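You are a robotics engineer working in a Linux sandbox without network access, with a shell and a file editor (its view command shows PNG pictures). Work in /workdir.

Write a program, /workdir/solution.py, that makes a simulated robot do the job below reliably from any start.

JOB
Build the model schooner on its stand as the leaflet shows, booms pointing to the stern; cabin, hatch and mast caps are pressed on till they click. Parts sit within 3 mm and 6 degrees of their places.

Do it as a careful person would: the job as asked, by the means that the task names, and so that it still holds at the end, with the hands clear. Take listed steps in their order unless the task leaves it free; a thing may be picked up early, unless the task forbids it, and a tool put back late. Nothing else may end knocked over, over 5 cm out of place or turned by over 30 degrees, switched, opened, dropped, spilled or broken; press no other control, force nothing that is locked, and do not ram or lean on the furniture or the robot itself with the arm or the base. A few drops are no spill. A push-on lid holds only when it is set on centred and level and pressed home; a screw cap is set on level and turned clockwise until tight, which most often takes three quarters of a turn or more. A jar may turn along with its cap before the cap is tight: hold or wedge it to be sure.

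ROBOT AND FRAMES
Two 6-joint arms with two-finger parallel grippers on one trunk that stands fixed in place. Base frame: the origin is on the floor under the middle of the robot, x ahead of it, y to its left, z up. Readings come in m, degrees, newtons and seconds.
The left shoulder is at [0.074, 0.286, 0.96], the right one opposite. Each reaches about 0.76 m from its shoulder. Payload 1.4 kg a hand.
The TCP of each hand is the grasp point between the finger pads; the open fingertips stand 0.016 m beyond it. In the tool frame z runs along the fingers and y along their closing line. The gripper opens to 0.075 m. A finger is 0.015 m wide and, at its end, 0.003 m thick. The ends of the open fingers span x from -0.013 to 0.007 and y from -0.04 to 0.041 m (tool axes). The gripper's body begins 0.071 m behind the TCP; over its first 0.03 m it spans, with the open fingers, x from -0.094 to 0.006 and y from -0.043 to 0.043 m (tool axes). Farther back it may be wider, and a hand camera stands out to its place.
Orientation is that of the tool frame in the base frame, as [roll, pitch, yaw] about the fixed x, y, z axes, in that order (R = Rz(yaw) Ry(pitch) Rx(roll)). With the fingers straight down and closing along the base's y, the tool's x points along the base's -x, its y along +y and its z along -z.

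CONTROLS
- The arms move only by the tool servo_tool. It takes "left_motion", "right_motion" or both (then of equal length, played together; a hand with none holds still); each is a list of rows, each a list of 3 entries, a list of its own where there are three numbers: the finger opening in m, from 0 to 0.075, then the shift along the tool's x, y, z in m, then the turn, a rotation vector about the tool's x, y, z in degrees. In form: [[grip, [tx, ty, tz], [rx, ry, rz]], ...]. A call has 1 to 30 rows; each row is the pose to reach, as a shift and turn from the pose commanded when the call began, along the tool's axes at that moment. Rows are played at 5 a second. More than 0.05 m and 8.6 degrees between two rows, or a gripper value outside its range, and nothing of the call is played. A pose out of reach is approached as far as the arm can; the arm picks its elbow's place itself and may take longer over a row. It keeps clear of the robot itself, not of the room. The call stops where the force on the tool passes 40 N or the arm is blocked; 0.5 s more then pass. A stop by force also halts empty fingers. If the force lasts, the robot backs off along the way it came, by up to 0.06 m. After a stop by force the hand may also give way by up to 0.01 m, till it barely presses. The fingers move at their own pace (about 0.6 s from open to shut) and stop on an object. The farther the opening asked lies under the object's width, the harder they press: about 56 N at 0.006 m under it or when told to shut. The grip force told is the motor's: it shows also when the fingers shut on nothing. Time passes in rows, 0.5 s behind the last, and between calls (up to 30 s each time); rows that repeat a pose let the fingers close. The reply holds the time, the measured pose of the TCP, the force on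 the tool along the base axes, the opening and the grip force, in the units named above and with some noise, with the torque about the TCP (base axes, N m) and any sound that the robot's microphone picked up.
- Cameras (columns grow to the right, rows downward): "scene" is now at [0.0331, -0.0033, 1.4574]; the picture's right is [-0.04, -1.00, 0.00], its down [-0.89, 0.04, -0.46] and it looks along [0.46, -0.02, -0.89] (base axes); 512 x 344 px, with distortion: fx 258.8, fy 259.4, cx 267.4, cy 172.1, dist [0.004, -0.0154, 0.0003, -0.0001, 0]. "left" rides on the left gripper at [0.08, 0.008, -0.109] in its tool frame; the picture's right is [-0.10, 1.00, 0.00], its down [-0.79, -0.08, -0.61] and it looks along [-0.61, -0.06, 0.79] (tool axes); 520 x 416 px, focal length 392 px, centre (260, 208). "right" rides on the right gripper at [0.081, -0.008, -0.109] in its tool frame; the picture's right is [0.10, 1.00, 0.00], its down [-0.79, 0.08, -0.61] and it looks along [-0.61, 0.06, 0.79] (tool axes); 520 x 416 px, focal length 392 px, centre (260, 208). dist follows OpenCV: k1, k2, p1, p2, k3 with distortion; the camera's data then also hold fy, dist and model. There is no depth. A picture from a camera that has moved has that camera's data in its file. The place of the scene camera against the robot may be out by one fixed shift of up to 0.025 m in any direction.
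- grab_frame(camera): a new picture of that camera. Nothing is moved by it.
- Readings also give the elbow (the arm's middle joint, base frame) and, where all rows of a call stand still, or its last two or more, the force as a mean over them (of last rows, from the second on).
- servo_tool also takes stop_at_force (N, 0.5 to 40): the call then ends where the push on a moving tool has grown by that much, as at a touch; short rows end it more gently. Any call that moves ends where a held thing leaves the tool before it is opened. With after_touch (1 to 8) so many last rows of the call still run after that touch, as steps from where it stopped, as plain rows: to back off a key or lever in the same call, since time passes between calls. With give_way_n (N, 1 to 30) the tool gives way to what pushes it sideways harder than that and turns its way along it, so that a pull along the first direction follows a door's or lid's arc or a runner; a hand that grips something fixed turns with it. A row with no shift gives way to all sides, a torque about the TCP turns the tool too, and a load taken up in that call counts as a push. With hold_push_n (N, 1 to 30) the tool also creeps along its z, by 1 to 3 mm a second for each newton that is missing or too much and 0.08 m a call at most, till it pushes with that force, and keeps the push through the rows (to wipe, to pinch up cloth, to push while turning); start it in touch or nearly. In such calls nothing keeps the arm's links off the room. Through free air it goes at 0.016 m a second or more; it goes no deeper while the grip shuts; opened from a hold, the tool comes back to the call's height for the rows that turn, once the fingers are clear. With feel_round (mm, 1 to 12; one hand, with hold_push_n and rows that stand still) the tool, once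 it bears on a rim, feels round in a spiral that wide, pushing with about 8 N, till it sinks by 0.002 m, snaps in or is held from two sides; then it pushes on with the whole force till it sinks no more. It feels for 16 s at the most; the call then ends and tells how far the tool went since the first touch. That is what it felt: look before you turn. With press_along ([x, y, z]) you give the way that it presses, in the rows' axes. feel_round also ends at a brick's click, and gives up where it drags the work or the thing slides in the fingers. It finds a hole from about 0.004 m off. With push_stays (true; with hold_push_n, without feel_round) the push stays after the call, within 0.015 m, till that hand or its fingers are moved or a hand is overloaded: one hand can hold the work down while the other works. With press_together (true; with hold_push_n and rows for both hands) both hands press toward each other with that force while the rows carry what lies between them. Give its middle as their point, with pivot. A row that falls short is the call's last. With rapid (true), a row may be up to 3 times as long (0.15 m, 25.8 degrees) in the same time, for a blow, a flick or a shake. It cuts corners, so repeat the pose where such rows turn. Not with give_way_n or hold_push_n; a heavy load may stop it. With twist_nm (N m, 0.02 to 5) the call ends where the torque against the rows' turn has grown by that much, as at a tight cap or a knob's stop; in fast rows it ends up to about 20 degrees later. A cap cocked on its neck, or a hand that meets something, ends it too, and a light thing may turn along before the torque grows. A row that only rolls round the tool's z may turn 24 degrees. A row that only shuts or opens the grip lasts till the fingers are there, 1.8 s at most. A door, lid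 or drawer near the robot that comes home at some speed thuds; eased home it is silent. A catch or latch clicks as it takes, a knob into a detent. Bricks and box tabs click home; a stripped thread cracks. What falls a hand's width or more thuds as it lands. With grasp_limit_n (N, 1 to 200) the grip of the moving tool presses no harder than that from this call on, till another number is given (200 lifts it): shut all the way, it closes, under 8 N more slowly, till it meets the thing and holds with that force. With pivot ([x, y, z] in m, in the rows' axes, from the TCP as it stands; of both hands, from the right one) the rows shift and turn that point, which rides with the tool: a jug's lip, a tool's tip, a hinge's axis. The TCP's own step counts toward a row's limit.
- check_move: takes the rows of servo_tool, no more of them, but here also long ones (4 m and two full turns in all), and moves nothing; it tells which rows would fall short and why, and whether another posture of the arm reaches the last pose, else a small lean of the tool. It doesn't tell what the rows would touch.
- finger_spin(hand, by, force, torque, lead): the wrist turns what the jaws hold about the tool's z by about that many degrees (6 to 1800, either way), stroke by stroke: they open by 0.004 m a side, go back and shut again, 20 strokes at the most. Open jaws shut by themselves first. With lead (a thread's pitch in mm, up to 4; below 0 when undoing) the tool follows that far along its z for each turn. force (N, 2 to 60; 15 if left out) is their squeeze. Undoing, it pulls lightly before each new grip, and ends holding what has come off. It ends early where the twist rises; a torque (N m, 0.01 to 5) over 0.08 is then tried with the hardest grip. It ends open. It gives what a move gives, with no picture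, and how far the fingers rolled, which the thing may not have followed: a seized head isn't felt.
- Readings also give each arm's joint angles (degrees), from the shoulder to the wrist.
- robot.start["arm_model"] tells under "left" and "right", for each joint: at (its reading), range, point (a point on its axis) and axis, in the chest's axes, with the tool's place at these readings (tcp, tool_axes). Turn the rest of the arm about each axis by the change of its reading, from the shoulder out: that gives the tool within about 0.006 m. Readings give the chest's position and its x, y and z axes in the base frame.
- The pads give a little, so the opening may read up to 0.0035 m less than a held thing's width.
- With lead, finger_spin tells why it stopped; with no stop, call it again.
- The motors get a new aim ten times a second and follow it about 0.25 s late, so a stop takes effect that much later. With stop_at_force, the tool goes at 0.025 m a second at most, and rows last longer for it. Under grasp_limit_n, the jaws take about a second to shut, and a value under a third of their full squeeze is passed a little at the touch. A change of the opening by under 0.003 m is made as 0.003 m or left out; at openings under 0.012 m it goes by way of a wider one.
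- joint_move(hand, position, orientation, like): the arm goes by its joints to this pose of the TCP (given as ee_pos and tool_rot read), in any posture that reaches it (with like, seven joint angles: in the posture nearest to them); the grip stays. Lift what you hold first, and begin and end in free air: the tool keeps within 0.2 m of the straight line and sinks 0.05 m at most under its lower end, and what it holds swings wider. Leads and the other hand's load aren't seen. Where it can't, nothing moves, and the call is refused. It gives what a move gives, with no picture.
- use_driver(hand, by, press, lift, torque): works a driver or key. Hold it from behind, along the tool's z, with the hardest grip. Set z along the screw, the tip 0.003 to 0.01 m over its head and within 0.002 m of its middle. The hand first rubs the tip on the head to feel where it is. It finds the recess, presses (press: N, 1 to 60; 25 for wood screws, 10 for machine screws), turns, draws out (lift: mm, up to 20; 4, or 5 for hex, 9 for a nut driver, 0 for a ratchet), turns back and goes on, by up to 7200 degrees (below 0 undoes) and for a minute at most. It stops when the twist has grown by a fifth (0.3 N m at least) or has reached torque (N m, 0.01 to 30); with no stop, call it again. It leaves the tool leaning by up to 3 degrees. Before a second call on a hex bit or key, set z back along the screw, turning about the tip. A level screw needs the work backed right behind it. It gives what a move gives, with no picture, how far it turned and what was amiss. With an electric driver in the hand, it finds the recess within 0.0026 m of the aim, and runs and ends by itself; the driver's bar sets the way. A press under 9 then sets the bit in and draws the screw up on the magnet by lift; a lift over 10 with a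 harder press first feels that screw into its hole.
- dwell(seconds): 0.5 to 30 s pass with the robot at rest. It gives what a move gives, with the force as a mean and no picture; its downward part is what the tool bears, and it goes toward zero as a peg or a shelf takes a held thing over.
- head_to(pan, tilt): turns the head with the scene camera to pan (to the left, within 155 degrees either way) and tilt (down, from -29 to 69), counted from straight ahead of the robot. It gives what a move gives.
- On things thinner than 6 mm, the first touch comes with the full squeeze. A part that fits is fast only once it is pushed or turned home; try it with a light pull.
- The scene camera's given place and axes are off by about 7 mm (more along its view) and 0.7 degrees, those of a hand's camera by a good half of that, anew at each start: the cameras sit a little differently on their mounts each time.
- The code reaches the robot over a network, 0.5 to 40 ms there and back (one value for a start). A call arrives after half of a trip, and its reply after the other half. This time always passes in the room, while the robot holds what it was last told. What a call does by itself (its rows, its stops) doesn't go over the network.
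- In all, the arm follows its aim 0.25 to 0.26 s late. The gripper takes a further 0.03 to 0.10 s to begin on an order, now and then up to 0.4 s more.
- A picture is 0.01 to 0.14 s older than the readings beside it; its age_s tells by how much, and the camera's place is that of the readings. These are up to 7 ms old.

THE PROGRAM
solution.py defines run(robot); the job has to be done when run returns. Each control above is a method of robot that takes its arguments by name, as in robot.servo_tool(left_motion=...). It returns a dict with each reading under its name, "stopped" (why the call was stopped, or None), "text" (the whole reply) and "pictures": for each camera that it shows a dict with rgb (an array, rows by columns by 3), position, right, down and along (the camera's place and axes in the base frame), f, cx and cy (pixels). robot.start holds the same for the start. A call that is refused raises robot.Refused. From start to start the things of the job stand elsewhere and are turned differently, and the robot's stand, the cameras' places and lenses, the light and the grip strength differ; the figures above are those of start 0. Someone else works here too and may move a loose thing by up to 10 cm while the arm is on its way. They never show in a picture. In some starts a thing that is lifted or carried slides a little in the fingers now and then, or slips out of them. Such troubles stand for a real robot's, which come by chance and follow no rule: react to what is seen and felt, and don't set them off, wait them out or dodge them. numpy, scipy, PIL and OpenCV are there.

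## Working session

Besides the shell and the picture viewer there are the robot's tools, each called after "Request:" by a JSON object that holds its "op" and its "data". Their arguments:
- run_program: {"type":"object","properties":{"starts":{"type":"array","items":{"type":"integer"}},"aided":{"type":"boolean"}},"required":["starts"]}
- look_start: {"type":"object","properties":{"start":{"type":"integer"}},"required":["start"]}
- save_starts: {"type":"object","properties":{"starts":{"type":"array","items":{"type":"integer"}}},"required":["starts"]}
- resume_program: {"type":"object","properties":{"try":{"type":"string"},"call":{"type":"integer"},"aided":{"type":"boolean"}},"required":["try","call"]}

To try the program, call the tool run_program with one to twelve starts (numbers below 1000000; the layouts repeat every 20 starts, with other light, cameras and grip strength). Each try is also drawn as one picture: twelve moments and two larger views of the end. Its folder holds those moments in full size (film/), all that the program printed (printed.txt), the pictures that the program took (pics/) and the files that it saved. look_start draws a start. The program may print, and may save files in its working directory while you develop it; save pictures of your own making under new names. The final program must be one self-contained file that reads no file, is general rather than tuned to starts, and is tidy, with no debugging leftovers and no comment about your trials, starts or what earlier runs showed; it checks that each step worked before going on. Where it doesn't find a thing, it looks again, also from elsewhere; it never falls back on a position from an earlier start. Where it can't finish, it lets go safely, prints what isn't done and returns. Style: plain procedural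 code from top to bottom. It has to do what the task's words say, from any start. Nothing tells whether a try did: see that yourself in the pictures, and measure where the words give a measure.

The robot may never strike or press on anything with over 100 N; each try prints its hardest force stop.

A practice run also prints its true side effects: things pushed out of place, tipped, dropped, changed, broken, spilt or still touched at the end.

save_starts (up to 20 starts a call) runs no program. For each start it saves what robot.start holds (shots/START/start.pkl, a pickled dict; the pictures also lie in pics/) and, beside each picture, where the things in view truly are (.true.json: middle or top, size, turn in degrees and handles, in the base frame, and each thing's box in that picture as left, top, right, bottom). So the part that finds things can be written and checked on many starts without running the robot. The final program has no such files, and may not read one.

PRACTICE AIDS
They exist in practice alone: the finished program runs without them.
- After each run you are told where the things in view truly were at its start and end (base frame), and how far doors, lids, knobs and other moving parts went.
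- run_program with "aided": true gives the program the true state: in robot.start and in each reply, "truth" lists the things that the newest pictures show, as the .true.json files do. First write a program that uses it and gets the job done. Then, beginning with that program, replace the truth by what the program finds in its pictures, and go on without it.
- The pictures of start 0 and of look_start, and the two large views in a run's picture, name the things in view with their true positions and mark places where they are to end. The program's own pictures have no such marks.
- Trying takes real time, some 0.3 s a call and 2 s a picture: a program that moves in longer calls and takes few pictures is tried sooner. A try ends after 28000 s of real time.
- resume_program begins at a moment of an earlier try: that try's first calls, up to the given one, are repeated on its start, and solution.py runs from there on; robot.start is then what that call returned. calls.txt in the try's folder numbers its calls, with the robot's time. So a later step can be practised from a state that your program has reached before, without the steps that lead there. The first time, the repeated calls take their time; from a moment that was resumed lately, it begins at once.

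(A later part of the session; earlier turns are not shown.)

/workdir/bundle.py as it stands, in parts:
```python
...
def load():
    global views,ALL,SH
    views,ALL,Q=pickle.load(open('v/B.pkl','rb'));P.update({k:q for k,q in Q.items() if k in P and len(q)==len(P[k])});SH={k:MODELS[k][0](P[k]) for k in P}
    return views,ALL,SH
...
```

```bash
cd /workdir && cat src/e_world.py src/f_motion.py
```

```text
# ---------------------------------------------------------------- what is known: one Kalman filter over all poses

world = Record()
ARM_ERRORS = np.array([[1.5, 1.5, 1.5, 4, 2.5, 2.5],  # joint offsets in degrees
                       [0.01, 0.05, 0.1, 0.8, 1.5, 2],  # flex in degrees per newton metre
                       [0.12, 0.05, 0.05, 0.1, 0.1, 0.12],  # backlash
                       [0.1, 0.1, 0.1, 0.15, 0.15, 0.15]]) * DEG  # a rest that drifts with the posture


def add_node(name, local, doubt, parent=None, **more):
    """A pose that rides on its parent's; the filter holds its error as a nudge along the parent's axes."""
    slots = len(world.covariance) + np.arange(len(doubt))
    world.covariance = block_diag(world.covariance, doubt)
    world.nodes.append(Record(name=name, local=local, parent=parent, slots=slots, effect=np.eye(6), **more))
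    return world.nodes[-1]


def pose_of(node):
    return np.eye(4) if node is None else pose_of(node.parent) @ node.local


def slopes_of(node, point):
    """How the filter's unknowns nudge the node about this point, along the base axes."""
    slopes = np.zeros((6, len(world.covariance)))
    while node is not None:
        above = pose_of(node.parent)
        slopes[:, node.slots] = lever(point - carry(above, node.local[:3, 3])) @ both(above[:3, :3]) @ node.effect
        node = node.parent
    return slopes


def doubt_between(node, reference, point):
    slopes = slopes_of(node, point) - slopes_of(reference, point)
    return slopes @ world.covariance @ slopes.T


def learn(node, reference, information, pull):
    """Takes in a measurement of the node against the reference: its information and its pull on the node."""
    point = pose_of(node)[:3, 3]
    slopes = slopes_of(node, point) - slopes_of(reference, point)
    shared = world.covariance @ slopes.T
    gain = shared @ np.linalg.inv(np.eye(6) + information @ slopes @ shared)
    change = gain @ pull
    world.covariance -= gain @ information @ shared.T
    world.covariance = (world.covariance + world.covariance.T) / 2
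    for each in world.nodes:
        if each.name in HANDS:
            each.errors += change[each.slots].reshape(4, 6)
            update_arm(each)
        else:
            each.local = nudged(each.local, change[each.slots])


def attach(node, parent):
    """From now on the node rides on this parent."""
    pose, above = pose_of(node), pose_of(parent)
    change = np.eye(len(world.covariance))
    change[node.slots] = both(above[:3, :3].T) @ (slopes_of(node, pose[:3, 3]) - slopes_of(parent, pose[:3, 3]))
    world.covariance = change @ world.covariance @ change.T
    node.parent, node.local = parent, inverse(above) @ pose


def loosen(node, doubt, about=None):
    """Allows for an unknown nudge of the node, given along the axes and about the origin of a pose."""
    about = pose_of(node) if about is None else about
    into = both(pose_of(node.parent)[:3, :3].T) @ lever(pose_of(node)[:3, 3] - about[:3, 3]) @ both(about[:3, :3])
    world.covariance[np.ix_(node.slots, node.slots)] += into @ doubt @ into.T


def reset(node, parent, local, doubt):
    world.covariance[node.slots, :] = world.covariance[:, node.slots] = 0
    world.covariance[np.ix_(node.slots, node.slots)] = doubt
    node.parent, node.local = parent, local


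def error_terms(arm, q):
    return np.array([np.ones(6), joint_effects(q)[1], arm.slack, np.ones(6)])


def update_arm(arm):
    """The true joint angles and tool pose that follow from the arm's reading."""
    arm.q = arm.reading + (arm.errors * arm.terms).sum(0)
    arm.local = link_poses(np.eye(4), arm.q)[6]


def note_reading(arm, tool):
    reading = joints_for(SHOULDERS[arm.name], tool)
    moved, arm.reading = reading - arm.reading, reading
    arm.slack = np.clip(arm.slack + moved / (0.15 * DEG), -1, 1)
    kept, drift = np.exp(-norm(moved) / (30 * DEG)), arm.slots[18:]
    arm.errors[3] *= kept
    world.covariance[drift, :] *= kept
    world.covariance[:, drift] *= kept
    world.covariance[drift, drift] += (1 - kept ** 2) * ARM_ERRORS[3] ** 2
    arm.terms = error_terms(arm, reading)
    update_arm(arm)
    arm.effect = np.tile(joint_effects(arm.q)[0], 4) * arm.terms.ravel()


def read_tool(reply, hand):
    return frame(reply[hand + "_ee_pos"], Rotation.from_euler("xyz", reply[hand + "_tool_rot"], degrees=True).as_matrix())


def note_reply(reply):
    for hand, arm in world.arms.items():
        note_reading(arm, read_tool(reply, hand))
        arm.width = reply[hand + "_width"]
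    return reply


def begin(robot):
    vars(world).update(robot=robot, covariance=np.zeros((0, 0)), nodes=[], things=[], arms={}, fixtures=[PLATFORM],
                       random=np.random.default_rng(1))
    for hand in HANDS:
        tool = read_tool(robot.start, hand)
        base = add_node("shoulder", SHOULDERS[hand], spread(14, 0.15))
        arm = add_node(hand, np.eye(4), np.diag(ARM_ERRORS.ravel() ** 2), base, errors=np.zeros((4, 6)), slack=np.zeros(6),
                       reading=joints_for(SHOULDERS[hand], tool), command=tool, opening=OPEN, load=None,
                       way=np.zeros(6), lag=np.zeros(6))
        arm.camera = add_node("camera", camera_mount(hand), spread((3, 3, 4), 0.4), arm,
                              given=inverse(tool) @ make_view(robot.start["pictures"][hand]).pose)
        world.arms[hand] = arm
    note_reply(robot.start)


def arm_bodies(arm, q=None, opening=None):
    """An arm's bodies as (shape, pose) pairs: fingers, palm, motor, links and camera."""
    poses = link_poses(arm.parent.local, arm.q if q is None else q)
    return (gripper(poses[6], arm.width if opening is None else opening) + [(MOTOR, poses[6])]
            + [(shape, poses[link]) for link, shape in LINKS.items()] + [(CAMERA_STALK[arm.name], poses[6])])


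def placed(things):
    return [(thing.shape, pose_of(thing)) for thing in things]


# ---------------------------------------------------------------- looking

FIT_NOISE = spread(0.08, 0.06)


def aim_view(view, without=()):
    """Gives the view its present pose and all that may block its sight."""
    view.pose = pose_of(view.camera)
    view.blockers = placed(thing for thing in world.things if not any(thing is other for other in without))
    for arm in world.arms.values():
        view.blockers += arm_bodies(arm)[:3] if view.camera is arm.camera else arm_bodies(arm)
    return view


def take_picture(arm):
    view = make_view(world.robot.grab_frame(camera=arm.name)["pictures"][arm.name])
    note_reading(arm, view.pose @ inverse(arm.camera.given))
    view.camera = arm.camera
    return aim_view(view)


def take_in(fit, node, reference):
    """Lets the filter learn from a fit of the node's shape in a picture of the reference camera."""
    damping = np.linalg.inv(np.eye(6) + fit.information @ FIT_NOISE)
    pull = fit.pull + fit.information @ step_between(pose_of(node), fit.pose)
    learn(node, reference, damping @ fit.information, damping @ pull)


def slid(view, pose, shape, pixels):
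    """The pose shifted by that many pixels in the picture."""
    distance = (carry(pose, shape.centre) - view.pose[:3, 3]) @ view.pose[:3, 2]
    return shifted(pose, view.pose[:3, :2] @ pixels * distance / view.focal)


def measure(view, thing):
    """Fits a thing where it is expected. Returns the fit, or None where too little of it is in sight."""
    aim_view(view, [thing])
    pose = pose_of(thing)
    edges = visible_edges(thing.shape, pose, view)
    if edges.weights.sum() < 12:
        return None
    doubt = doubt_between(thing, view.camera, pose[:3, 3]) + FIT_NOISE
    slopes = edge_slopes(view, pose, thing.shape.points[edges.index], edges.normals)
    reach = int(min(3 * np.sqrt((slopes @ doubt * slopes).sum(1).max()) + 2, 80))
    start = slid(view, pose, thing.shape, best_shift(view, [(thing.shape, pose)], reach)) if reach > 7 else pose
    fit = fit_shape(thing.shape, pose, view, doubt, (min(reach, 7), 3, 2) if reach > 3 else (3, 2), start)
    step = step_between(pose, fit.pose)
    fit.surprise = step @ np.linalg.solve(doubt, step)
    fit.good = fit.surprise < 40 and (fit.support > 0.4 if reach < 20 else fit.support > 0.5 and fit.support * fit.count > 40)
    if fit.good:
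        take_in(fit, thing, view.camera)
    return fit


def measure_all(view):
    """Measures all things in sight, the plainest first. Returns their fits by name."""
    amounts = [visible_edges(thing.shape, pose_of(thing), aim_view(view, [thing])).weights.sum() for thing in world.things]
    fits = {world.things[k].name: measure(view, world.things[k]) for k in np.argsort(amounts)[::-1] if amounts[k] >= 12}
    return {name: fit for name, fit in fits.items() if fit}


def calibrate_mount(arm, view):
    """Finds the camera's place on its hand from the outline of the open fingers."""
    tool = pose_of(arm)
    view.blockers = [(PALM, tool)]
    start = shifted(tool, view.pose[:3, :2] @ best_shift(view, [(OPEN_FINGERS, tool)], 30) * 0.14 / view.focal)
    fit = fit_shape(OPEN_FINGERS, tool, view, doubt_between(arm, arm.camera, tool[:3, 3]), (10, 6, 3, 2, 2), start)
    if fit.support > 0.4:
        take_in(fit, arm, arm.camera)
    return fit.support > 0.4


# ---------------------------------------------------------------- moving

FRICTION = np.array([0.2, 0.4, 0.25, 0.35, 0.25, 0.25]) * DEG


class Trouble(Exception):
    """A step didn't work as planned."""


def allowed(arm, q):
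    reading = q - arm.errors[0]
    out = UPPER_ARM * math.sin(q[1]) + FOREARM[0] * math.cos(q[1] + q[2]) + FOREARM[2] * math.sin(q[1] + q[2])
    return bool(out > 0.08 and (np.maximum(LOWEST - reading, reading - HIGHEST) < 0).all() and abs(q[3:5]).max() < 88 * DEG)


def reach(arm, tool):
    """The joint angles for this pose of the tool, or None."""
    q = joints_for(arm.parent.local, tool)
    return q if allowed(arm, q) else None


def tool_at(arm, q):
    return link_poses(arm.parent.local, q)[6]


def rides_on(node, other):
    return node is not None and (node is other or rides_on(node.parent, other))


def obstacles_for(arm, without=()):
    """All that this arm has to keep clear of, each with a box round it and a distance to keep on top."""
    things = [thing for thing in world.things if not any(rides_on(thing, other) for other in (arm, *without))]
    groups = [(placed(things), 0), (world.fixtures, 0.01), (arm_bodies(world.arms[OTHER[arm.name]]), 0.025)]
    bodies = [body for group, _ in groups for body in group]
    clouds = [carry(pose, shape.cloud) for shape, pose in bodies]
    return Record(bodies=bodies, clouds=clouds, pads=np.array([pad for group, pad in groups for _ in group]),
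                  low=np.array([cloud.min(0) for cloud in clouds]), high=np.array([cloud.max(0) for cloud in clouds]))


def gap(bodies, obstacles, enough=0.05, floor=TABLE):
    """The least distance of these bodies from the table and the obstacles, up to what is enough."""
    least = enough
    for shape, pose in bodies:
        corners = carry(pose, shape.corners)
        low, high = corners.min(0), corners.max(0)
        least = min(least, low[2] - floor)
        apart = np.maximum(obstacles.low - high, low - obstacles.high).max(1) - obstacles.pads
        for k in np.flatnonzero(apart < least):
            if least < -3 * MM:
                return least
            (other, other_pose), cloud, pad = obstacles.bodies[k], obstacles.clouds[k], obstacles.pads[k]
            near = cloud[(np.maximum(low - cloud, cloud - high) < max(least, 0) + pad).all(1)]
            if len(near):
                least = min(least, clearance(shape, (near - pose[:3, 3]) @ pose[:3, :3]).min() - pad)
            least = min(least, clearance(other, carry(inverse(other_pose) @ pose, shape.cloud)).min() - pad)
    return least


def moving_bodies(arm, q, opening=None):
    """The bodies of the arm and of its load at these joint angles."""
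    bodies = arm_bodies(arm, q, opening)
    return bodies + [(thing.shape, bodies[2][1] @ thing.local) for thing in world.things if thing.parent is arm]


def find_way(arm, goal, opening):
    """Corner postures of a way to the goal that keeps clear of everything."""
    obstacles, start = obstacles_for(arm), arm.q

    def room(q):
        return gap(moving_bodies(arm, q, max(opening, arm.width)), obstacles) if allowed(arm, q) or q is start else -1

    def span(a, b):
        return norm((a - b) * LEVERS)

    def clear(a, b, margin):
        done = 0.0
        while done < span(a, b):
            q = a + (b - a) * done / span(a, b) if done else a
            spare = room(q) - min(margin, *(first + 0.15 * span(q, end) for first, end in ends))
            if spare < 0:
                return False
            done += 0.6 * spare + 0.006
        return True

    ends = [(room(end) - 2 * MM, end) for end in (start, goal)]
    for attempt in range(400):
        boldness = min(1, 0.15 + attempt / 60)
        corners = [end + boldness * (world.random.uniform() * (PARKED - end) * (0, 1, 1, 0.5, 0.5, 0)
                                     + world.random.normal(size=6) * 0.25 * boldness) for end in (start, goal)]
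        corners = [[start, goal], [start, (corners[0] + corners[1]) / 2, goal], [start, *corners, goal]][attempt and 1 + attempt % 2]
        margin = 0.025 if attempt < 150 else 0.012
        if all(room(q) > margin for q in corners[1:-1]) and all(clear(a, b, margin) for a, b in zip(corners, corners[1:])):
            return corners
    raise Trouble("no free way for the %s arm" % arm.name)


def send(arm, aims, **options):
    """Plays these poses, given as the robot reads them, as rows."""
    for first in range(0, len(aims), 30):
        rows = [inverse(arm.command) @ aim for aim in aims[first:first + 30]]
        rows = [[arm.opening, row[:3, 3].tolist(), (turn_of(row[:3, :3]) / DEG).tolist()] for row in rows]
        reply = note_reply(world.robot.servo_tool(**{arm.name + "_motion": rows}, **options))
        arm.command = aims[first:first + 30][-1]
        if reply["stopped"]:
            arm.command = read_tool(reply, arm.name)
            break
    return reply


def play(arm, path, **options):
    """Follows a path of true joint angles; the aim leads each joint by its friction."""
    aims, last = [], arm.q
    for q in path:
        arm.way = np.where(abs(q - last) > 0.02 * DEG, np.sign(q - last), arm.way)
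        reading, last = q - (arm.errors * error_terms(arm, q)).sum(0), q
        aims.append(link_poses(SHOULDERS[arm.name], reading + arm.lag + FRICTION * arm.way)[6])
    return send(arm, aims, **options)


def travel(arm, goal):
    corners, path = find_way(arm, goal, arm.opening), []
    for a, b in zip(corners, corners[1:]):
        tools = [tool_at(arm, q) for q in np.linspace(a, b, 6)]
        steps = [step_between(one, two) for one, two in zip(tools, tools[1:])]
        count = math.ceil(5 * max(max(norm(step[:3]) / 0.035, norm(step[3:]) / (6 * DEG)) for step in steps) + 1e-6)
        path += [*np.linspace(a, b, count + 1)[1:], b]
    reply = play(arm, path)
    if reply["stopped"]:
        raise Trouble("the %s arm was stopped: %s" % (arm.name, reply["stopped"]))


def set_opening(arm, opening, **options):
    arm.opening = opening
    return send(arm, [arm.command] * 2, **options)


def view_postures(arm, target, distance, count, tilt=45):
    """Postures in which the camera looks past the fingertips at the target, from about that distance."""
    mount = arm.camera.local
    for _ in range(count):
        yaw, pitch, roll, far, up, side = world.random.uniform(-1, 1, 6)
        axes = turn(Z * yaw * np.pi) @ turn(Y * (pitch + 0.3) * -tilt * DEG) @ turn(X * roll * tilt * 0.7 * DEG) @ DOWN
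        sight = mount[:3, :3] @ unit((0.12 * side, -0.2 + 0.1 * up, 1))
        q = reach(arm, frame(target - axes @ (mount[:3, 3] + sight * distance * (1 + 0.12 * far)), axes))
        if q is not None:
            yield q


def view_from(arm, q, without=()):
    """What the arm's camera would have before it in this posture."""
    blockers = placed(thing for thing in world.things if not rides_on(thing, arm) and not any(thing is t for t in without))
    own = moving_bodies(arm, q)
    return Record(pose=own[2][1] @ arm.camera.local, focal=392, centre=np.array([260, 208]), size=np.array([520, 416]),
                  blockers=blockers + own[:3] + own[8:] + arm_bodies(world.arms[OTHER[arm.name]]))
```

```bash
cd /workdir && cat src/g_find.py; cat exp5.py devlog.py; cat fake0.py
```

```text
# ---------------------------------------------------------------- finding things

BIG = ("leaflet", "tray", "stand", *PLANKS)
AREA = np.array([(0.14, -0.72), (0.96, 0.72)])


def level_view(view, pitch):
    """The view as if it looked straight down, with that much of the table to a pixel."""
    eye = view.pose[:3, 3]
    level = Record(pose=frame(eye, np.diag([1, -1, -1])), focal=(eye[2] - TABLE) / pitch, blockers=view.blockers,
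                   centre=np.array([eye[0] - AREA[0, 0], AREA[1, 1] - eye[1]]) / pitch, size=(np.ptp(AREA, axis=0) / pitch).astype(int))
    places = on_level(level, np.dstack(np.meshgrid(*map(np.arange, level.size))), TABLE)
    pixels = project(view, places)
    level.image = pixels_at(view.image, pixels)
    level.shown = ((pixels > 0) & (pixels < view.size)).all(2)
    return level


def ground_at(view, pixel, height):
    """The place on the table, or on a flat top, under what shows in this pixel from that height over it."""
    for thing in sorted(world.things, key=lambda thing: -pose_of(thing)[2, 3]):
        if thing.name in (*PLANKS, "tray", "stand"):
            pose = pose_of(thing)
            top = carry(pose, thing.shape.solids[0].points)[:, 2].max()
            place = on_level(view, pixel, top + height) - Z * height
            if clearance(thing.shape, carry(inverse(pose), [place - Z * MM]))[0] < 0:
                return place
    return on_level(view, pixel, TABLE + height) - Z * height


def unexplained(view):
    """Which pixels show neither the robot nor a known thing that stands out from the table."""
    free = view.shown.astype(np.uint8)
    for shape, pose in view.blockers:
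        for solid in shape.solids:
            points = carry(pose, solid.points)
            if solid.colour != "pale wood" and points[:, 2].max() < view.pose[2, 3] - 0.02:
                cv2.fillConvexPoly(free, cv2.convexHull(project(view, points).round().astype(np.int32)), 0)
    return cv2.erode(free, np.ones((3, 3)))


def rated(name, pose, view, doubt, reaches=(3, 2, 2)):
    """A fit of a thing near this pose, with a score for its edges and its colours."""
    fit = fit_shape(SHAPES[name], pose, view, doubt, reaches)
    fit.name, fit.tint = name, tint(SHAPES[name], fit.pose, view)
    fit.score = fit.support * fit.count / (fit.count + 4) + 0.4 * fit.tint
    return fit


def likely_poses(level, name, pixel, reach, rests, keep=4):
    """The resting poses near a pixel of a level view whose edges and colours go best with it."""
    shape, found = SHAPES[name], []
    squares = windows(level.edges, reach)
    colours = {colour: windows(share, reach) for colour, share in level.shares.items()}
    pitch = (level.pose[2, 3] - TABLE) / level.focal
    for rest in rests:
        upright = abs(rest[2, 2]) > 0.999
        count = 1 if name in ROUND and upright else int(np.clip(2.2 * shape.radius / pitch, 24, 90))
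        place = on_level(level, pixel, TABLE) if name in BIG else ground_at(level, pixel, np.ptp(shape.solids[0].points @ rest[2]) * 0.7)
        for yaw in np.arange(count) * 2 * np.pi / count:
            pose = resting(name, turn(Z * yaw) @ rest, place)
            edges = visible_edges(shape, pose, level)
            pixels, names = (values[::1 + len(values) // 60] for values in visible_skin(shape, pose, level))
            if len(pixels):
                u, v = pixels.round().astype(int).T
                scores = edge_scores(squares, edges) / (edges.weights.sum() + 4) + 0.3 / len(u) * sum(
                    colours[colour][v[names == colour], u[names == colour]].sum((0, 1)) for colour in set(names))
                found.append((scores.max(), len(found), slid(level, pose, shape, peak_of(scores) - reach)))
    return [pose for _, _, pose in sorted(found, reverse=True)[:keep]]


def outline_heat(level, name, shares):
    """For each pixel of a level view, how well a big thing standing there goes with it when turned best."""
    shape, pitch = SHAPES[name], (level.pose[2, 3] - TABLE) / level.focal
    half = int(1.6 * shape.radius / pitch) + 2
    field = np.pad(np.dstack([level.edges, shares]), ((half, half), (half, half), (0, 0)))
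    bare = Record(**vars(level) | dict(blockers=[], centre=level.centre + 1000, size=level.size + 2000))
    place = on_level(level, np.argwhere(level.shown).mean(0)[::-1], TABLE)
    heat = 0
    for yaw in np.arange(90) * 4 * DEG:
        pose, kernel = resting(name, turn(Z * yaw), place), np.zeros((2 * half + 1, 2 * half + 1, 4), np.float32)
        edges, skin = visible_edges(shape, pose, bare), visible_skin(shape, pose, bare)[0]
        (u, v), (x, y) = (np.clip(p - project(bare, place) + half + 0.5, 0, 2 * half).astype(int).T for p in (edges.pixels, skin))
        a, b = edges.normals.T
        np.add.at(kernel[..., :3], (v, u), ([a * a - 0.3, 2 * a * b, b * b - 0.3] * edges.weights).T / edges.weights.sum())
        np.add.at(kernel[..., 3], (y, x), 0.2 / len(skin))
        heat = np.maximum(heat, cv2.matchTemplate(field, kernel, cv2.TM_CCORR))
    return heat


def sightings(view, name, near=None, within=0.15, rests=None, most=3):
    """Fits of all that looks like a thing of this name in the view, the best first."""
    shape = SHAPES[name]
    pitch = max(1.1 * (view.pose[2, 3] - TABLE) / view.focal, shape.radius / 45, 0.6 * MM)
    level = level_view(view, pitch)
    free = unexplained(level)
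    level.edges = edge_field(level.image, 1.2) * level.shown[..., None]
    level.shares = {solid.colour: colour_share(level.image, solid.colour) * level.shown for solid in shape.solids}
    shares = free * np.max([level.shares[solid.colour] for solid in shape.solids[:2 if name == "cabin" else 1]], 0)
    if name in BIG:
        heat, reach = outline_heat(level, name, shares), 5
    else:
        width = np.sort(np.ptp(shape.corners, axis=0))[1] / pitch
        heat = cv2.GaussianBlur(shares, (0, 0), 0.35 * width) - 0.8 * cv2.GaussianBlur(shares, (0, 0), 1.5 * width)
        reach = int(0.6 * shape.radius / pitch) + 3
    if near is not None:
        heat *= cv2.circle(np.zeros_like(heat), project(level, near).astype(int), int(within / pitch), 1, -1)
    fits = []
    for _ in range(most):
        pixel = peak_of(heat)
        if heat.max() < 0.1:
            break
        for pose in likely_poses(level, name, pixel, reach, rests or rests_of(name)):
            fits.append(rated(name, pose, view, doubt_of_resting(view, pose)))
        cv2.circle(heat, pixel, int(min(0.7 * shape.radius, 0.03) / pitch) + 3, 0, -1)
    return sorted(fits, key=lambda fit: -fit.score)


def doubt_of_resting(view, pose):
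    return spread((3, 3, 1), (0.5, 0.5, 6)) + doubt_between(None, view.camera, pose[:3, 3])


def tag(t): world.robot.tag=t
def sync(arm,q):
    T=link_poses(SHOULDERS[arm.name],q)[6]
    r=note_reply(world.robot.joint_move(hand=arm.name,position=T[:3,3].tolist(),orientation=Rotation.from_matrix(T[:3,:3]).as_euler('xyz',degrees=True).tolist()));arm.command=T
def run(robot):
    begin(robot);L,R=world.arms['left'],world.arms['right']
    world.fixtures+=[(block((200,800),(-700,700),(740,900),40),np.eye(4)),(block((640,900),(-400,500),(740,1060),40),np.eye(4)),(block((0,900),(470,520),(740,1400),40),np.eye(4))]
    for a in (L,R):
        a.errors[0,3]=-4*DEG;a.parent.local=shifted(a.parent.local,[-.013,0,.004]);update_arm(a)
        sync(a,a.reading);travel(a,PARKED)
    keep=world.fixtures[1]
    for k in ((0,62),(28,60),(-28,60)):
        robot.head_to(pan=k[0],tilt=k[1]);tag('scene');r=robot.grab_frame(camera='scene');tag('')
    for a in (L,R): tag('mount');take_picture(a);tag('')
    pts=np.array([(x,y,.75) for x in np.arange(.2,.77,.03) for y in np.arange(-.62,.66,.03)]);need=np.ones(len(pts))
    for a in (L,R):
        mine=need*(pts[:,1]*SIDE[a.name]>-.05);ob=obstacles_for(a);plan=[]
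        for n in range(9):
            c=[]
            for t in pts[world.random.choice(len(pts),40,p=mine/mine.sum())]:
                for q in view_postures(a,t,.37,8,40):
                    v=view_from(a,q);r=v.pose[:3,3]-pts;d=np.linalg.norm(r,axis=1)
                    g=in_sight(v,pts,.008)*np.clip((.6-d)/.15,0,1)*np.clip((r[:,2]/d-.45)/.2,0,1);c.append((g@mine,len(c),q,g))
            for s,_,q,g in sorted(c)[::-1]:
                if gap(moving_bodies(a,q),ob)>.025: plan.append(q);mine=mine*(1-.9*g);break
        print(a.name,(mine>.3).sum())
        while plan:
            i=min(range(len(plan)),key=lambda i:norm((plan[i]-a.q)*LEVERS));q=plan.pop(i)
            try: travel(a,q)
            except Trouble as e: print(e);continue
            tag('survey');take_picture(a);tag('')
        travel(a,PARKED)


import pickle as _pickle, time as _time, traceback as _tb
class _Log:
    def __init__(self, robot):
        self._robot, self.start, self.Refused, self.log, self.tag = robot, robot.start, robot.Refused, [], ''
        self.log.append(dict(call='start', reply=robot.start))
    def __getattr__(self, name):
        def call(**kw):
            reply = getattr(self._robot, name)(**kw)
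            arms = getattr(world, 'arms', {})
            self.log.append(dict(call=name, kw=kw, reply=reply, tag=self.tag, command={h: a.command.copy() for h, a in arms.items()}))
            return reply
        return call
_run = run
def run(robot):
    np.set_printoptions(precision=3, suppress=True, linewidth=200)
    t0 = _time.time(); log = _Log(robot)
    try: _run(log)
    except Exception: print(_tb.format_exc()[-900:])
    _pickle.dump(log.log, open('log.pkl', 'wb'))
    print('real time', round(t0 % 10000), round(_time.time() % 10000), 'cpu', round(_time.process_time()))
import sys,pickle,json,glob,numpy as np,os
import solution as S
from scipy.spatial.transform import Rotation
class Fake:
    class Refused(Exception):pass
    def __init__(s,n):
        s.start=pickle.load(open(f'shots/{n}/start.pkl','rb'));s.start['truth']=json.load(open(glob.glob(f'shots/{n}/pics/*scene*.true.json')[0]))['things']
        s.T={h:S.read_tool(s.start,h) for h in S.HANDS};s.w={h:.075 for h in S.HANDS};s.t=0;s.n=0;s.p=0
        s.m={h:S.inverse(s.T[h])@S.make_view(s.start['pictures'][h]).pose for h in S.HANDS}
    def reply(s):
        r=dict(stopped=None,text='');s.n+=1;s.t+=.5
        for h in S.HANDS: r.update({h+'_ee_pos':s.T[h][:3,3],h+'_tool_rot':Rotation.from_matrix(s.T[h][:3,:3]).as_euler('xyz',degrees=True),h+'_width':s.w[h]})
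        return r
    def servo_tool(s,**k):
        for h in S.HANDS:
            if h+'_motion' in k:
                last=np.eye(4)
                for g,t,r in k[h+'_motion']:
                    T=S.frame(t,S.turn(np.radians(r)));d=S.step_between(last,T);last=T;s.t+=.2
                    assert S.norm(d[:3])<.05 and S.norm(d[3:])<np.radians(8.6),d
                s.T[h]=s.T[h]@T;s.w[h]=g
        return s.reply()
    def joint_move(s,hand,position,orientation): s.T[hand]=S.frame(position,Rotation.from_euler('xyz',orientation,degrees=True).as_matrix());return s.reply()
    def head_to(s,**k):return s.reply()
    def dwell(s,**k):return s.reply()
    def grab_frame(s,camera):
        p=dict(s.start['pictures'][camera]);s.p+=1
        if camera!='scene':
            C=s.T[camera]@s.m[camera];p.update(position=C[:3,3],right=C[:3,0],down=C[:3,1],along=C[:3,2])
        return dict(pictures={camera:p},truth=s.start['truth'])
f=Fake(int(sys.argv[1]));os.chdir('/tmp');S.run(f);print(f.t,f.n,f.p)
```

```bash
cd /workdir && cat top.py rp.py dev.py draw.py t17.py t18.py; ls runs; python top.py; ls shots | head -30
```

```text
import dev;dev.load(globals());from dev import *
import json,glob
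from mont import mont
KEY={'model stand':'stand','model cask':'cask','model bowsprit':'bowsprit','model cabin':'cabin','cargo hatch':'hatch','model mast':'mast','large gaff sail':'large gaff','small gaff sail':'small gaff','jib sail':'jib','model helm':'helm','black keel':'keel','red hull plank':'red plank','white hull plank':'white plank','yellow hull plank':'yellow plank','blue hull plank':'blue plank','model deck':'deck'}
COL={'keel':(0,0,0),'red plank':(0,0,255),'white plank':(200,200,200),'yellow plank':(0,200,220),'blue plank':(255,80,0),'deck':(90,160,220),'stand':(30,30,110),'hatch':(0,180,0),'cabin':(120,120,255),'helm':(0,120,255),'cask':(255,0,255),'bowsprit':(255,200,0)}
def truth(s):
    T={}
    for f in glob.glob(f'shots/{s}/pics/*.true.json'):
        for t in json.load(open(f))['things']: T[(t['name'],tuple(t['centre']))]=t
    return list(T.values())
def px(p): return np.int32(np.c_[(.62-p[...,1].ravel())*400,(.8-p[...,0].ravel())*400])
if __name__=='__main__':
  ims=[]
  for s in range(20):
    im=np.full((300,490,3),255,np.uint8);T=truth(s)
    for h in HANDS:
        for r in(.45,.53): cv2.circle(im,tuple(px(SHOULDERS[h][:3,3])[0].tolist()),int(r*400),(200,230,200))
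    m=sorted([t for t in T if t['name']=='model mast'],key=lambda t:-t['centre'][1])[0]
    cv2.polylines(im,[cv2.convexHull(px(carry(frame(m['centre'],turn(Z*(m['yaw']+90)*DEG)),SHAPES['tray'].corners)))],True,(100,180,200))
    for t in T:
        k=KEY.get(t['name'])
        if not k:continue
        R=turn(Z*t['yaw']*DEG);sh=SHAPES[k];P=frame(t['centre']-R@sh.centre,R)
        (cv2.polylines(im,[cv2.convexHull(px(carry(P,sh.corners)))],True,COL[k],2) if k=='stand' else cv2.fillPoly(im,[cv2.convexHull(px(carry(P,sh.corners)))],COL.get(k,(120,120,120))))
        if k=='stand':
            for x in(0,-.072): cv2.circle(im,tuple(px(carry(P,X*x))[0].tolist()),2,(0,0,0),-1)
        if k in('cabin','hatch','cask','bowsprit','helm'): cv2.putText(im,str(t['tilt']),tuple((px(P[:3,3])[0]+6).tolist()),0,.33,(0,0,0))
    cv2.drawMarker(im,tuple(px(np.array([.35,0,0]))[0].tolist()),(0,0,0));cv2.putText(im,f'{s} n={len(T)}',(3,14),0,.5,(0,0,0));cv2.rectangle(im,(0,0),(489,299),(0,0,0));ims.append(im)
  mont(ims,'v/a.png',4)
import dev;dev.load(globals());from dev import *
from mont import mont
KEY={'model stand':'stand','model cask':'cask','model bowsprit':'bowsprit','model cabin':'cabin','cargo hatch':'hatch','model mast':'mast','large gaff sail':'large gaff','small gaff sail':'small gaff','jib sail':'jib','model helm':'helm','black keel':'keel','red hull plank':'red plank','white hull plank':'white plank','yellow hull plank':'yellow plank','blue hull plank':'blue plank','model deck':'deck','mast cap':'cap'}
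def truths(L):
    T={}
    for l in L:
        for t in l['reply'].get('truth') or []:
            if t['name'] in KEY: T.setdefault((t['name'],tuple(np.round(t['centre'],2))),t)
    return list(T.values())
def truth_poses(t):
    k=KEY[t['name']];sh=SHAPES[k];Rz=turn(Z*t['yaw']*DEG);Rs=[Rz];ti=t['tilt']
    if k=='bowsprit' and ti<20: Rs=[Rz@turn(Y*9*DEG)]
    elif ti>3: Rs=[turn(Z*a*90*DEG)@Rz@turn(ax*ti*DEG) for a in range(4) for ax in(X,Y)] if k!='cask' else [turn(Z*a*DEG)@turn(Y*ti*DEG) for a in range(0,360,15)]
    P=[frame(t['centre']-R@sh.centre,R) for R in Rs]
    if k in PLANKS or k=='stand': P[0][2,3]=TABLE
    return P
def replay(path):
    L=pickle.load(open(path+'/log.pkl','rb'));begin(Record(start=L[0]['reply']));T=truths(L);out=[]
    for a in world.arms.values(): a.errors[0,3]=-4*DEG;a.parent.local=shifted(a.parent.local,[-.013,0,.004]);update_arm(a)
    m=sorted([t for t in T if t['name']=='model mast'],key=lambda t:-t['centre'][1])[0]
    world.things.append(add_node('tray',frame([*m['centre'][:2],TRAY_TOP],turn(Z*(m['yaw']+90)*DEG)),spread((1,1,.05),(.03,.03,.6)),shape=SHAPES['tray']))
    for t in T:
        P=truth_poses(t);n=KEY[t['name']]
        if len(P)==1: world.things.append(add_node(n,P[0],spread((1,1,.3),(.3,.3,.6)),shape=SHAPES[n]))
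    for l in L[1:]:
        if l['call']=='grab_frame':
            h=l['kw']['camera']
            if h=='scene':
                v=make_view(l['reply']['pictures'][h]);v.camera=add_node('scene',v.pose,spread(18,.8));aim_view(v)
            else:
                a=world.arms[h];world.robot.grab_frame=lambda camera:l['reply'];v=take_picture(a)
                if l['tag']=='mount': calibrate_mount(a,v);continue
            v.fits=measure_all(v);aim_view(v,world.things);v.own=v.blockers;v.hand=h;v.camera=None;v.things=[(t.name,pose_of(t)) for t in world.things];out.append(v)
        else: note_reply(l['reply'])
    return out,T
if __name__=='__main__':
    A={}
    for s in range(100,112):
        A[s]=replay(f'runs/010_start{s}');print(s,' '.join(f'{sum(f.good for f in v.fits.values())}/{len(v.fits)}' for v in A[s][0]),flush=True)
    pickle.dump(A,open('v/S.pkl','wb'))
import pickle,glob,sys,time
import numpy as np
np.set_printoptions(precision=3, suppress=True, linewidth=200)
def load(g,files=None):
    src=''.join(open(f).read() for f in sorted(glob.glob('/workdir/src/*.py')) if files is None or f.split('/')[-1][0] in files)
    open('/tmp/_all.py','w').write(src)
    exec(compile(src,'/tmp/_all.py','exec'),g)
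    exec(open('/workdir/draw.py').read(),g)
def overlay(view,things,s=2,crop=None,label='',flip=None):
    im=view.rgb[...,::-1].astype(np.float32)
    x0,y0,x1,y1=crop if crop is not None else (0,0,*view.size)
    x0,y0=max(0,int(x0)),max(0,int(y0));im=im[y0:int(y1),x0:int(x1)]
    im=(255*np.clip(im/max(np.percentile(im,99.5),1),0,1)**.8).astype(np.uint8)
    im=cv2.resize(im,None,fx=s,fy=s,interpolation=cv2.INTER_CUBIC)
    for k,(shape,pose) in enumerate(things):
        e=visible_edges(shape,pose,view)
        for p in ((e.pixels-(x0,y0)+.5)*s-.5):
            cv2.circle(im,(int(p[0]*8),int(p[1]*8)),8,[(0,255,0),(255,0,255),(255,255,0),(0,0,255)][k%4],-1,cv2.LINE_AA,3)
    if (view.size[0]==520 if flip is None else flip): im=np.ascontiguousarray(im[::-1,::-1])
    cv2.putText(im,label,(3,12),0,.42,(0,255,255),1)
    return im
def around(view,shape,pose,half):
    c=np.clip(project(view,carry(pose,shape.centre)),half,view.size-half)
    return (c[0]-half,c[1]-half,c[0]+half,c[1]+half)
from rp import *
ims=[]
for s in range(100,112):
    L=pickle.load(open(f'runs/010_start{s}/log.pkl','rb'));begin(Record(start=L[0]['reply']));T=truths(L)
    i=[i for i,l in enumerate(L) if l.get('tag')=='scene'][0];note_reply(L[i-1]['reply'])
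    v=make_view(L[i]['reply']['pictures']['scene']);v.camera=add_node('scene',v.pose,spread(18,.8));aim_view(v);out=[];th=[];t0=time.time()
    for n in ['stand','red plank','blue plank','tray','leaflet','keel','yellow plank','deck','white plank']:
        f=sightings(v,n)
        if not f: out.append(n[:4]+' none');continue
        t=[t for t in T if KEY[t['name']]==n];o=[g.score for g in f if norm(step_between(g.pose,f[0].pose)*(1,1,1,.1,.1,.1))>.03]
        e=step_between(truth_poses(t[0])[0],f[0].pose) if t else np.zeros(6)
        out.append(f"{n[:4]} {f[0].support:.2f}/{f[0].tint:.1f}/{f[0].score-max(o,default=0):.2f}"+('' if norm(e[:2])<.045 and abs(e[5])<.1 else ' BAD'));th.append(add_node(n,f[0].pose,spread((50,50,.05),(.03,.03,10)),shape=SHAPES[n]));th[-1].local[2,3]=TRAY_TOP if n=='tray' else TABLE;th[-1].local[:3,:3]=turn(Z*heading(th[-1].local[:3,0]));take_in(f[0],th[-1],v.camera);world.things=th;aim_view(v)
    print(s,round(time.time()-t0),*out,flush=True);aim_view(v,th);ims.append(overlay(v,placed(th),1))
mont(ims,'v/a.png',4)
from rp import *
from fitg import search
A=pickle.load(open('v/S.pkl','rb'))
def B(p):
    W,H,lean,z0=p
    return make_shape([(box((0,1.5),(-W/2,W/2),(0,H))@turn(Y*lean*DEG).T+(0,0,z0),'white')],step=10)
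p=[424,493,30.5,1.5];S={}
for s in (100,102,104,105,109,111):
    vs=A[s][0][:3]+[v for v in A[s][0][3:] if len(v.fits)>3 and all(f.good for f in v.fits.values())]
    for v in vs: v.blockers=v.own+[(SHAPES[m],q) for m,q in v.things]
    v=vs[0];g=cv2.morphologyEx((colour_share(v.image,'white')>.5).astype(np.uint8),cv2.MORPH_CLOSE,np.ones((9,9)));g[130:]=0;n,lab,st,_=cv2.connectedComponentsWithStats(cv2.morphologyEx(g,cv2.MORPH_OPEN,np.ones((15,15))));k=1+st[1:,4].argmax()
    P=np.argwhere(lab==k)[:,::-1];a,b=on_level(v,[P[(P[:,1]-P[:,0]).argmax()],P[P.sum(1).argmax()]],TABLE);print(s,a,b,norm(a-b))
    S[s]=[vs,frame((a+b)/2,turn(Z*(heading(a-b)-np.pi/2)))]
def joint(sh,vs,pose,r):
    H=np.linalg.inv(spread((10,10,.05),(.02,.02,3)));g=np.zeros(6);fs=[fit_shape(sh,pose,v,spread((5,5,.05),(.02,.02,1)) if r[0]>4 else spread(.3,.02),r) for v in vs]
    for f in fs: H=H+f.information;g=g+f.pull+f.information@step_between(pose,f.pose)
    return nudged(pose,np.linalg.solve(H,g)),sum(f.support*f.count for f in fs)/sum(f.count for f in fs)
def f(p,r):
    sh=B(p);return np.mean([joint(sh,vs,joint(sh,vs,P,r)[0],(3,))[1] for vs,P in S.values()])
for r,st in(((6,4),[4,8,2,1]),((4,3),[2,4,1,1])):
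    for k in range(2):
        for s in S:S[s][1]=joint(B(p),*S[s],r)[0]
    pass
ims=[]
for s in S:
    vs,P=S[s];P=joint(B(p),vs,P,(5,3))[0];tr=dict(vs[0].things)['tray'];print(s,step_between(np.eye(4),inverse(tr)@P))
    ims+=[overlay(v,[(B(p),P)],.9) for v in (vs[0],max(vs[3:],key=lambda v:len(visible_edges(B(p),P,v).index)))]
mont(ims,'v/a.png',4)
for H in range(290,420,10):
    sh=B([424,H,30.5,1.5]);print(H,round(sum(f.support*f.count for vs,P in S.values() for f in [fit_shape(sh,joint(B(p),vs,P,(5,3))[0],vs[0],spread(.3,.02),(2,))])),end='; ')
002_start1
003_start0
004_start0
005_start1
006_start17
007_start0
007_start16
007_start17
007_start8
008_start16
008_start3
008_start9
009_start7
010_start100
010_start101
010_start102
010_start103
010_start104
010_start105
010_start106
010_start107
010_start108
010_start109
010_start110
010_start111
0
1
10
11
12
13
14
15
16
17
18
19
2
3
4
5
6
7
8
9
```

View /workdir/start0/pics/000_scene.png

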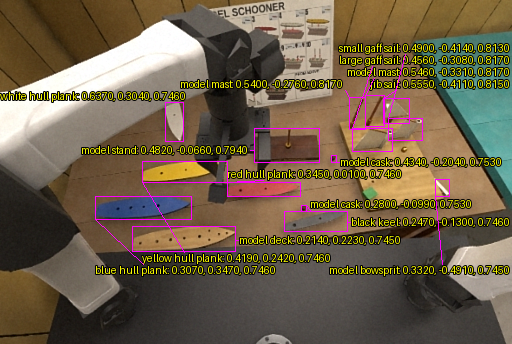

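View /workdir/v/a.png

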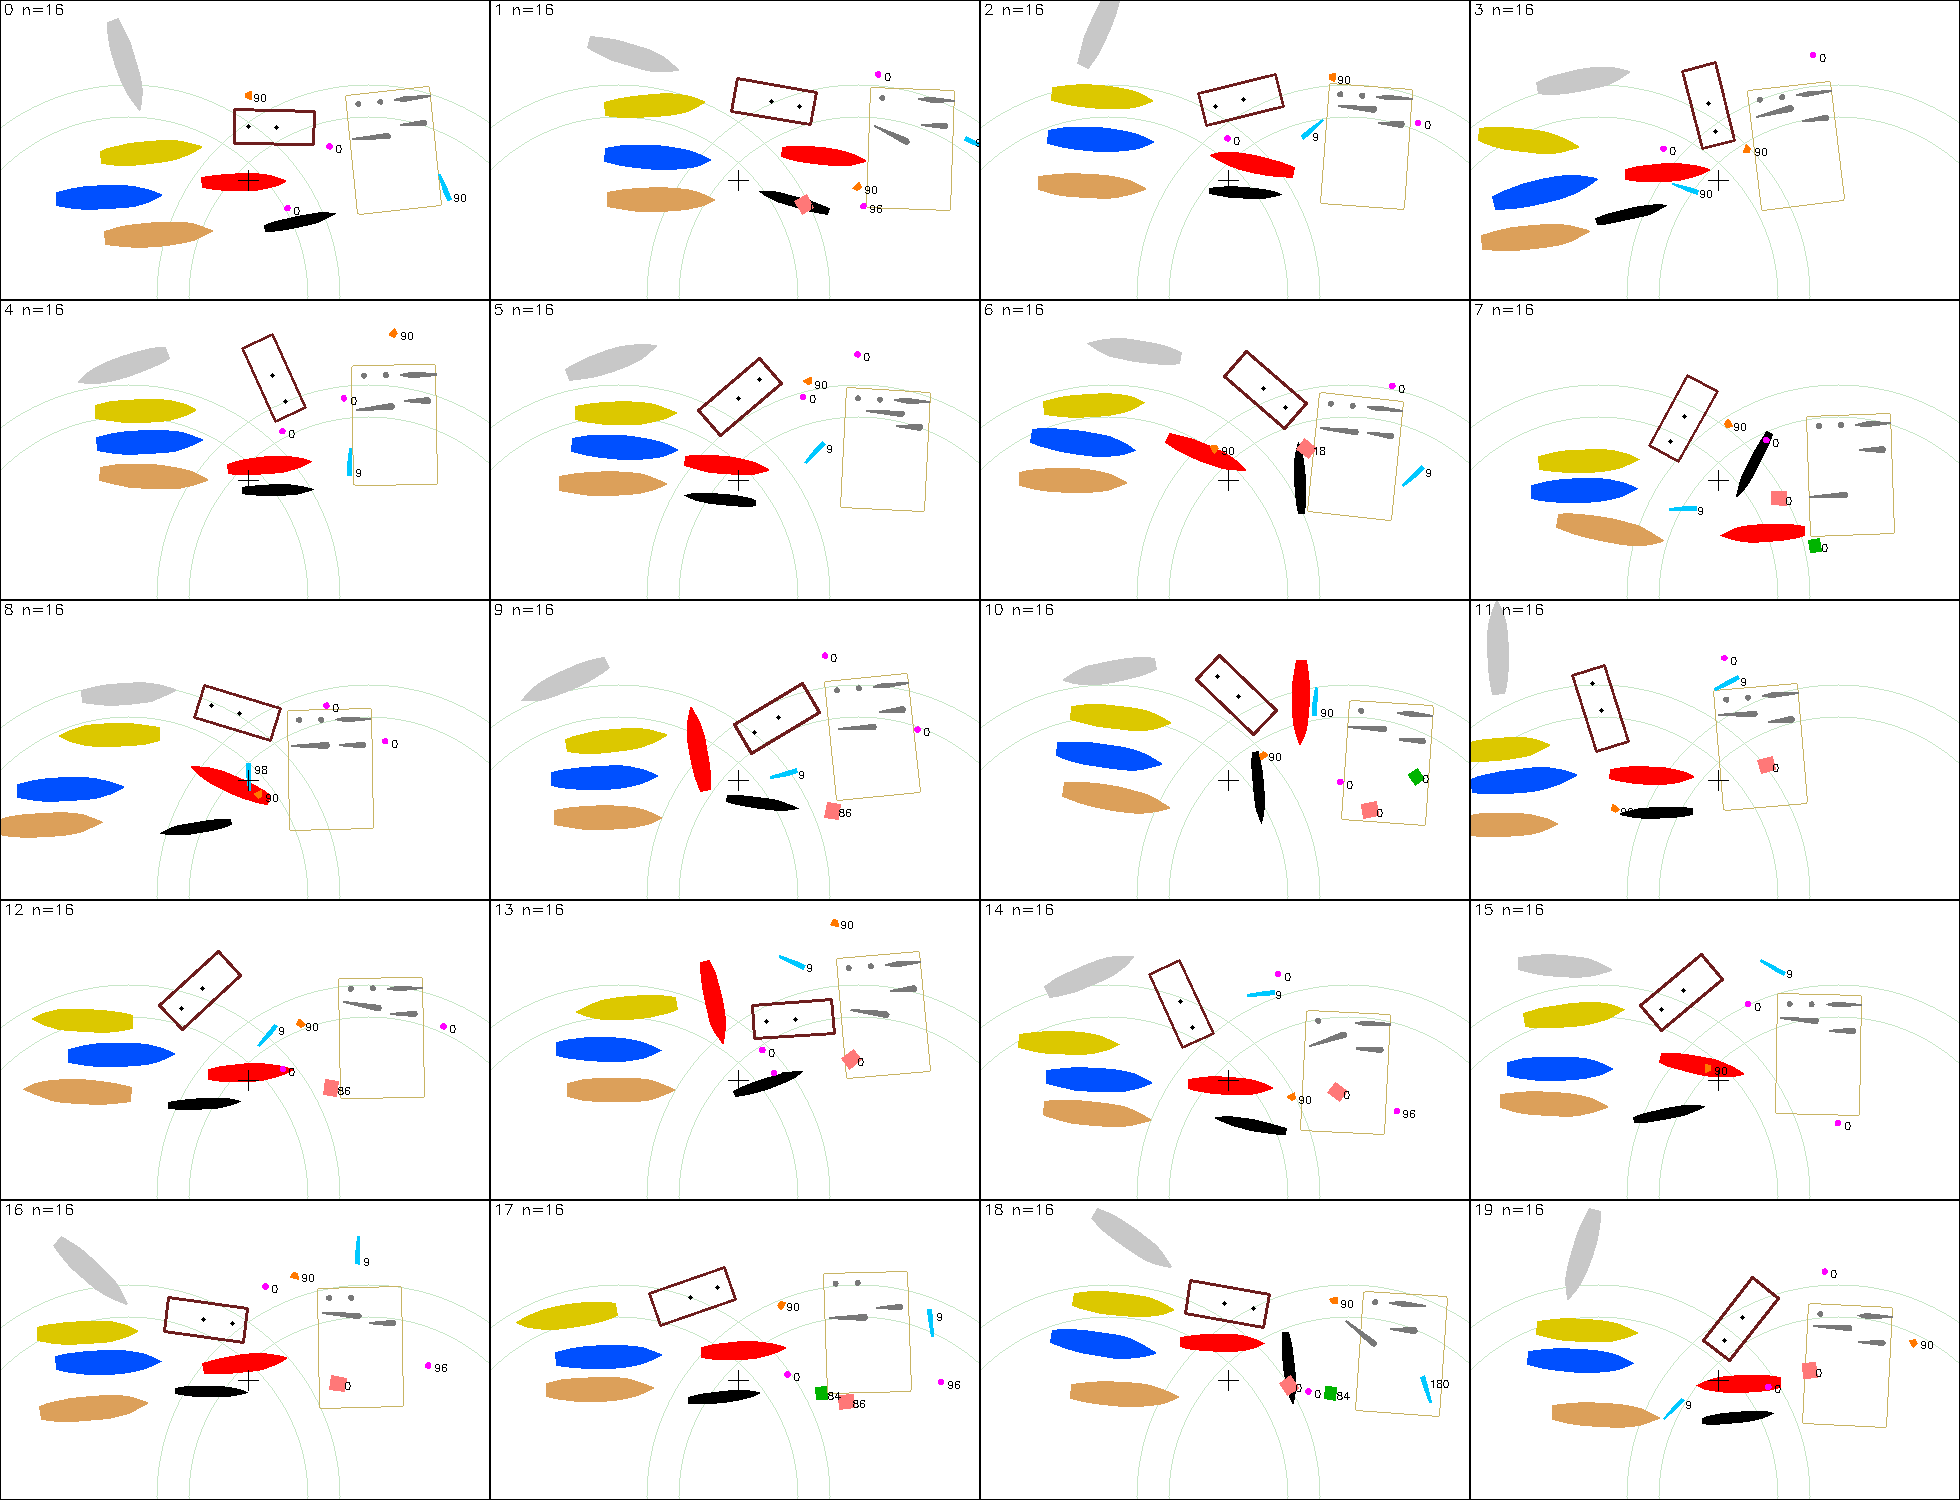

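```bash
cd /workdir && ls runs/004_start0/pics | head -40; cat rot.py mont.py; python - <<'E'
import json,glob
f=glob.glob('shots/0/pics/*scene*.true.json')[0]
d=json.load(open(f));print(d.keys());
for t in d['things']:print(t)
E
```

```text
000_left.json
000_left.png
000_right.json
000_right.png
000_scene.json
000_scene.png
006_right.json
006_right.png
009_right.json
009_right.png
011_right.json
011_right.png
013_right.json
013_right.png
015_right.json
015_right.png
018_right.json
018_right.png
021_right.json
021_right.png
024_right.json
024_right.png
026_right.json
026_right.png
028_right.json
028_right.png
030_right.json
030_right.png
033_right.json
033_right.png
import sys,cv2,numpy as np
from mont import mont
def prep(f):
    i=cv2.imread(f)[::-1,::-1].astype(np.float32)
    i=np.clip(i*230/np.percentile(i,99),0,255).astype(np.uint8)
    cv2.putText(i,f.split('/')[-1],(3,14),0,0.45,(0,255,255),1)
    return i
if __name__=='__main__':
    mont([prep(f) for f in sys.argv[4:]],sys.argv[1],int(sys.argv[2]),float(sys.argv[3]))
import sys,cv2,numpy as np
def mont(fs,out,cols=3,s=1):
    ims=[cv2.imread(f) if isinstance(f,str) else f for f in fs]
    ims=[cv2.resize(i,None,fx=s,fy=s,interpolation=cv2.INTER_CUBIC) for i in ims]
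    h=max(i.shape[0] for i in ims);w=max(i.shape[1] for i in ims)
    rows=(len(ims)+cols-1)//cols
    M=np.zeros((rows*h,cols*w,3),np.uint8)
    for k,i in enumerate(ims):
        M[k//cols*h:k//cols*h+i.shape[0],k%cols*w:k%cols*w+i.shape[1]]=i
        if isinstance(fs[k],str): cv2.putText(M,fs[k][-24:],(k%cols*w+3,k//cols*h+14),0,0.45,(0,255,255),1)
    cv2.imwrite(out,M)
if __name__=='__main__':
    mont(sys.argv[4:],sys.argv[1],int(sys.argv[2]),float(sys.argv[3]))
dict_keys(['time_s', 'things'])
{'name': 'model stand', 'centre': [0.482, -0.066, 0.794], 'size': [0.2, 0.085, 0.108], 'yaw': -91.0, 'tilt': 0, 'foot_top_z': [0.74, 0.848], 'box': [254, 128, 319, 162]}
{'name': 'black keel', 'centre': [0.247, -0.13, 0.746], 'size': [0.178, 0.026, 0.012], 'yaw': -78.0, 'tilt': 0, 'foot_top_z': [0.74, 0.752], 'box': [284, 211, 347, 231]}
{'name': 'red hull plank', 'centre': [0.345, 0.01, 0.746], 'size': [0.208, 0.043, 0.012], 'yaw': -89.0, 'tilt': 0, 'foot_top_z': [0.74, 0.752], 'box': [227, 182, 300, 196]}
{'name': 'white hull plank', 'centre': [0.637, 0.304, 0.746], 'size': [0.232, 0.052, 0.012], 'yaw': -163.0, 'tilt': 0, 'foot_top_z': [0.74, 0.752], 'box': [165, 102, 183, 141]}
{'name': 'yellow hull plank', 'centre': [0.419, 0.242, 0.746], 'size': [0.25, 0.056, 0.012], 'yaw': -84.0, 'tilt': 0, 'foot_top_z': [0.74, 0.752], 'box': [142, 161, 227, 182]}
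{'name': 'blue hull plank', 'centre': [0.307, 0.347, 0.746], 'size': [0.263, 0.058, 0.012], 'yaw': -88.0, 'tilt': 0, 'foot_top_z': [0.74, 0.752], 'box': [95, 196, 191, 219]}
{'name': 'model deck', 'centre': [0.214, 0.223, 0.745], 'size': [0.268, 0.059, 0.01], 'yaw': -86.0, 'tilt': 0, 'foot_top_z': [0.74, 0.75], 'box': [132, 226, 235, 251]}
{'name': 'model helm', 'centre': [0.562, -0.001, 0.747], 'size': [0.014, 0.02, 0.031], 'yaw': -89.0, 'tilt': 90, 'foot_top_z': [0.74, 0.754]}
{'name': 'model cask', 'centre': [0.434, -0.204, 0.753], 'size': [0.014, 0.014, 0.026], 'yaw': 142.0, 'tilt': 0, 'foot_top_z': [0.74, 0.766], 'box': [331, 155, 336, 162]}
{'name': 'model cask', 'centre': [0.28, -0.099, 0.753], 'size': [0.014, 0.014, 0.026], 'yaw': -119.0, 'tilt': 0, 'foot_top_z': [0.74, 0.766], 'box': [301, 205, 306, 211]}
{'name': 'model bowsprit', 'centre': [0.332, -0.491, 0.745], 'size': [0.068, 0.01, 0.019], 'yaw': 22.0, 'tilt': 90, 'foot_top_z': [0.738, 0.752], 'box': [435, 179, 449, 196]}
{'name': 'jib sail', 'centre': [0.555, -0.411, 0.815], 'size': [0.089, 0.011, 0.121], 'yaw': -84.0, 'tilt': 0, 'foot_top_z': [0.755, 0.876], 'box': [383, 98, 409, 123]}
{'name': 'model mast', 'centre': [0.54, -0.276, 0.817], 'size': [0.013, 0.013, 0.149], 'yaw': -84.0, 'tilt': 0, 'foot_top_z': [0.743, 0.892], 'box': [349, 97, 365, 129]}
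{'name': 'model mast', 'centre': [0.546, -0.331, 0.817], 'size': [0.013, 0.013, 0.149], 'yaw': -84.0, 'tilt': 0, 'foot_top_z': [0.743, 0.892], 'box': [365, 95, 384, 126]}
{'name': 'large gaff sail', 'centre': [0.456, -0.308, 0.817], 'size': [0.097, 0.014, 0.107], 'yaw': -85.0, 'tilt': 1, 'foot_top_z': [0.763, 0.871], 'box': [352, 128, 392, 151]}
{'name': 'small gaff sail', 'centre': [0.49, -0.414, 0.813], 'size': [0.067, 0.014, 0.098], 'yaw': -84.0, 'tilt': 1, 'foot_top_z': [0.763, 0.862], 'box': [388, 118, 422, 140]}
```

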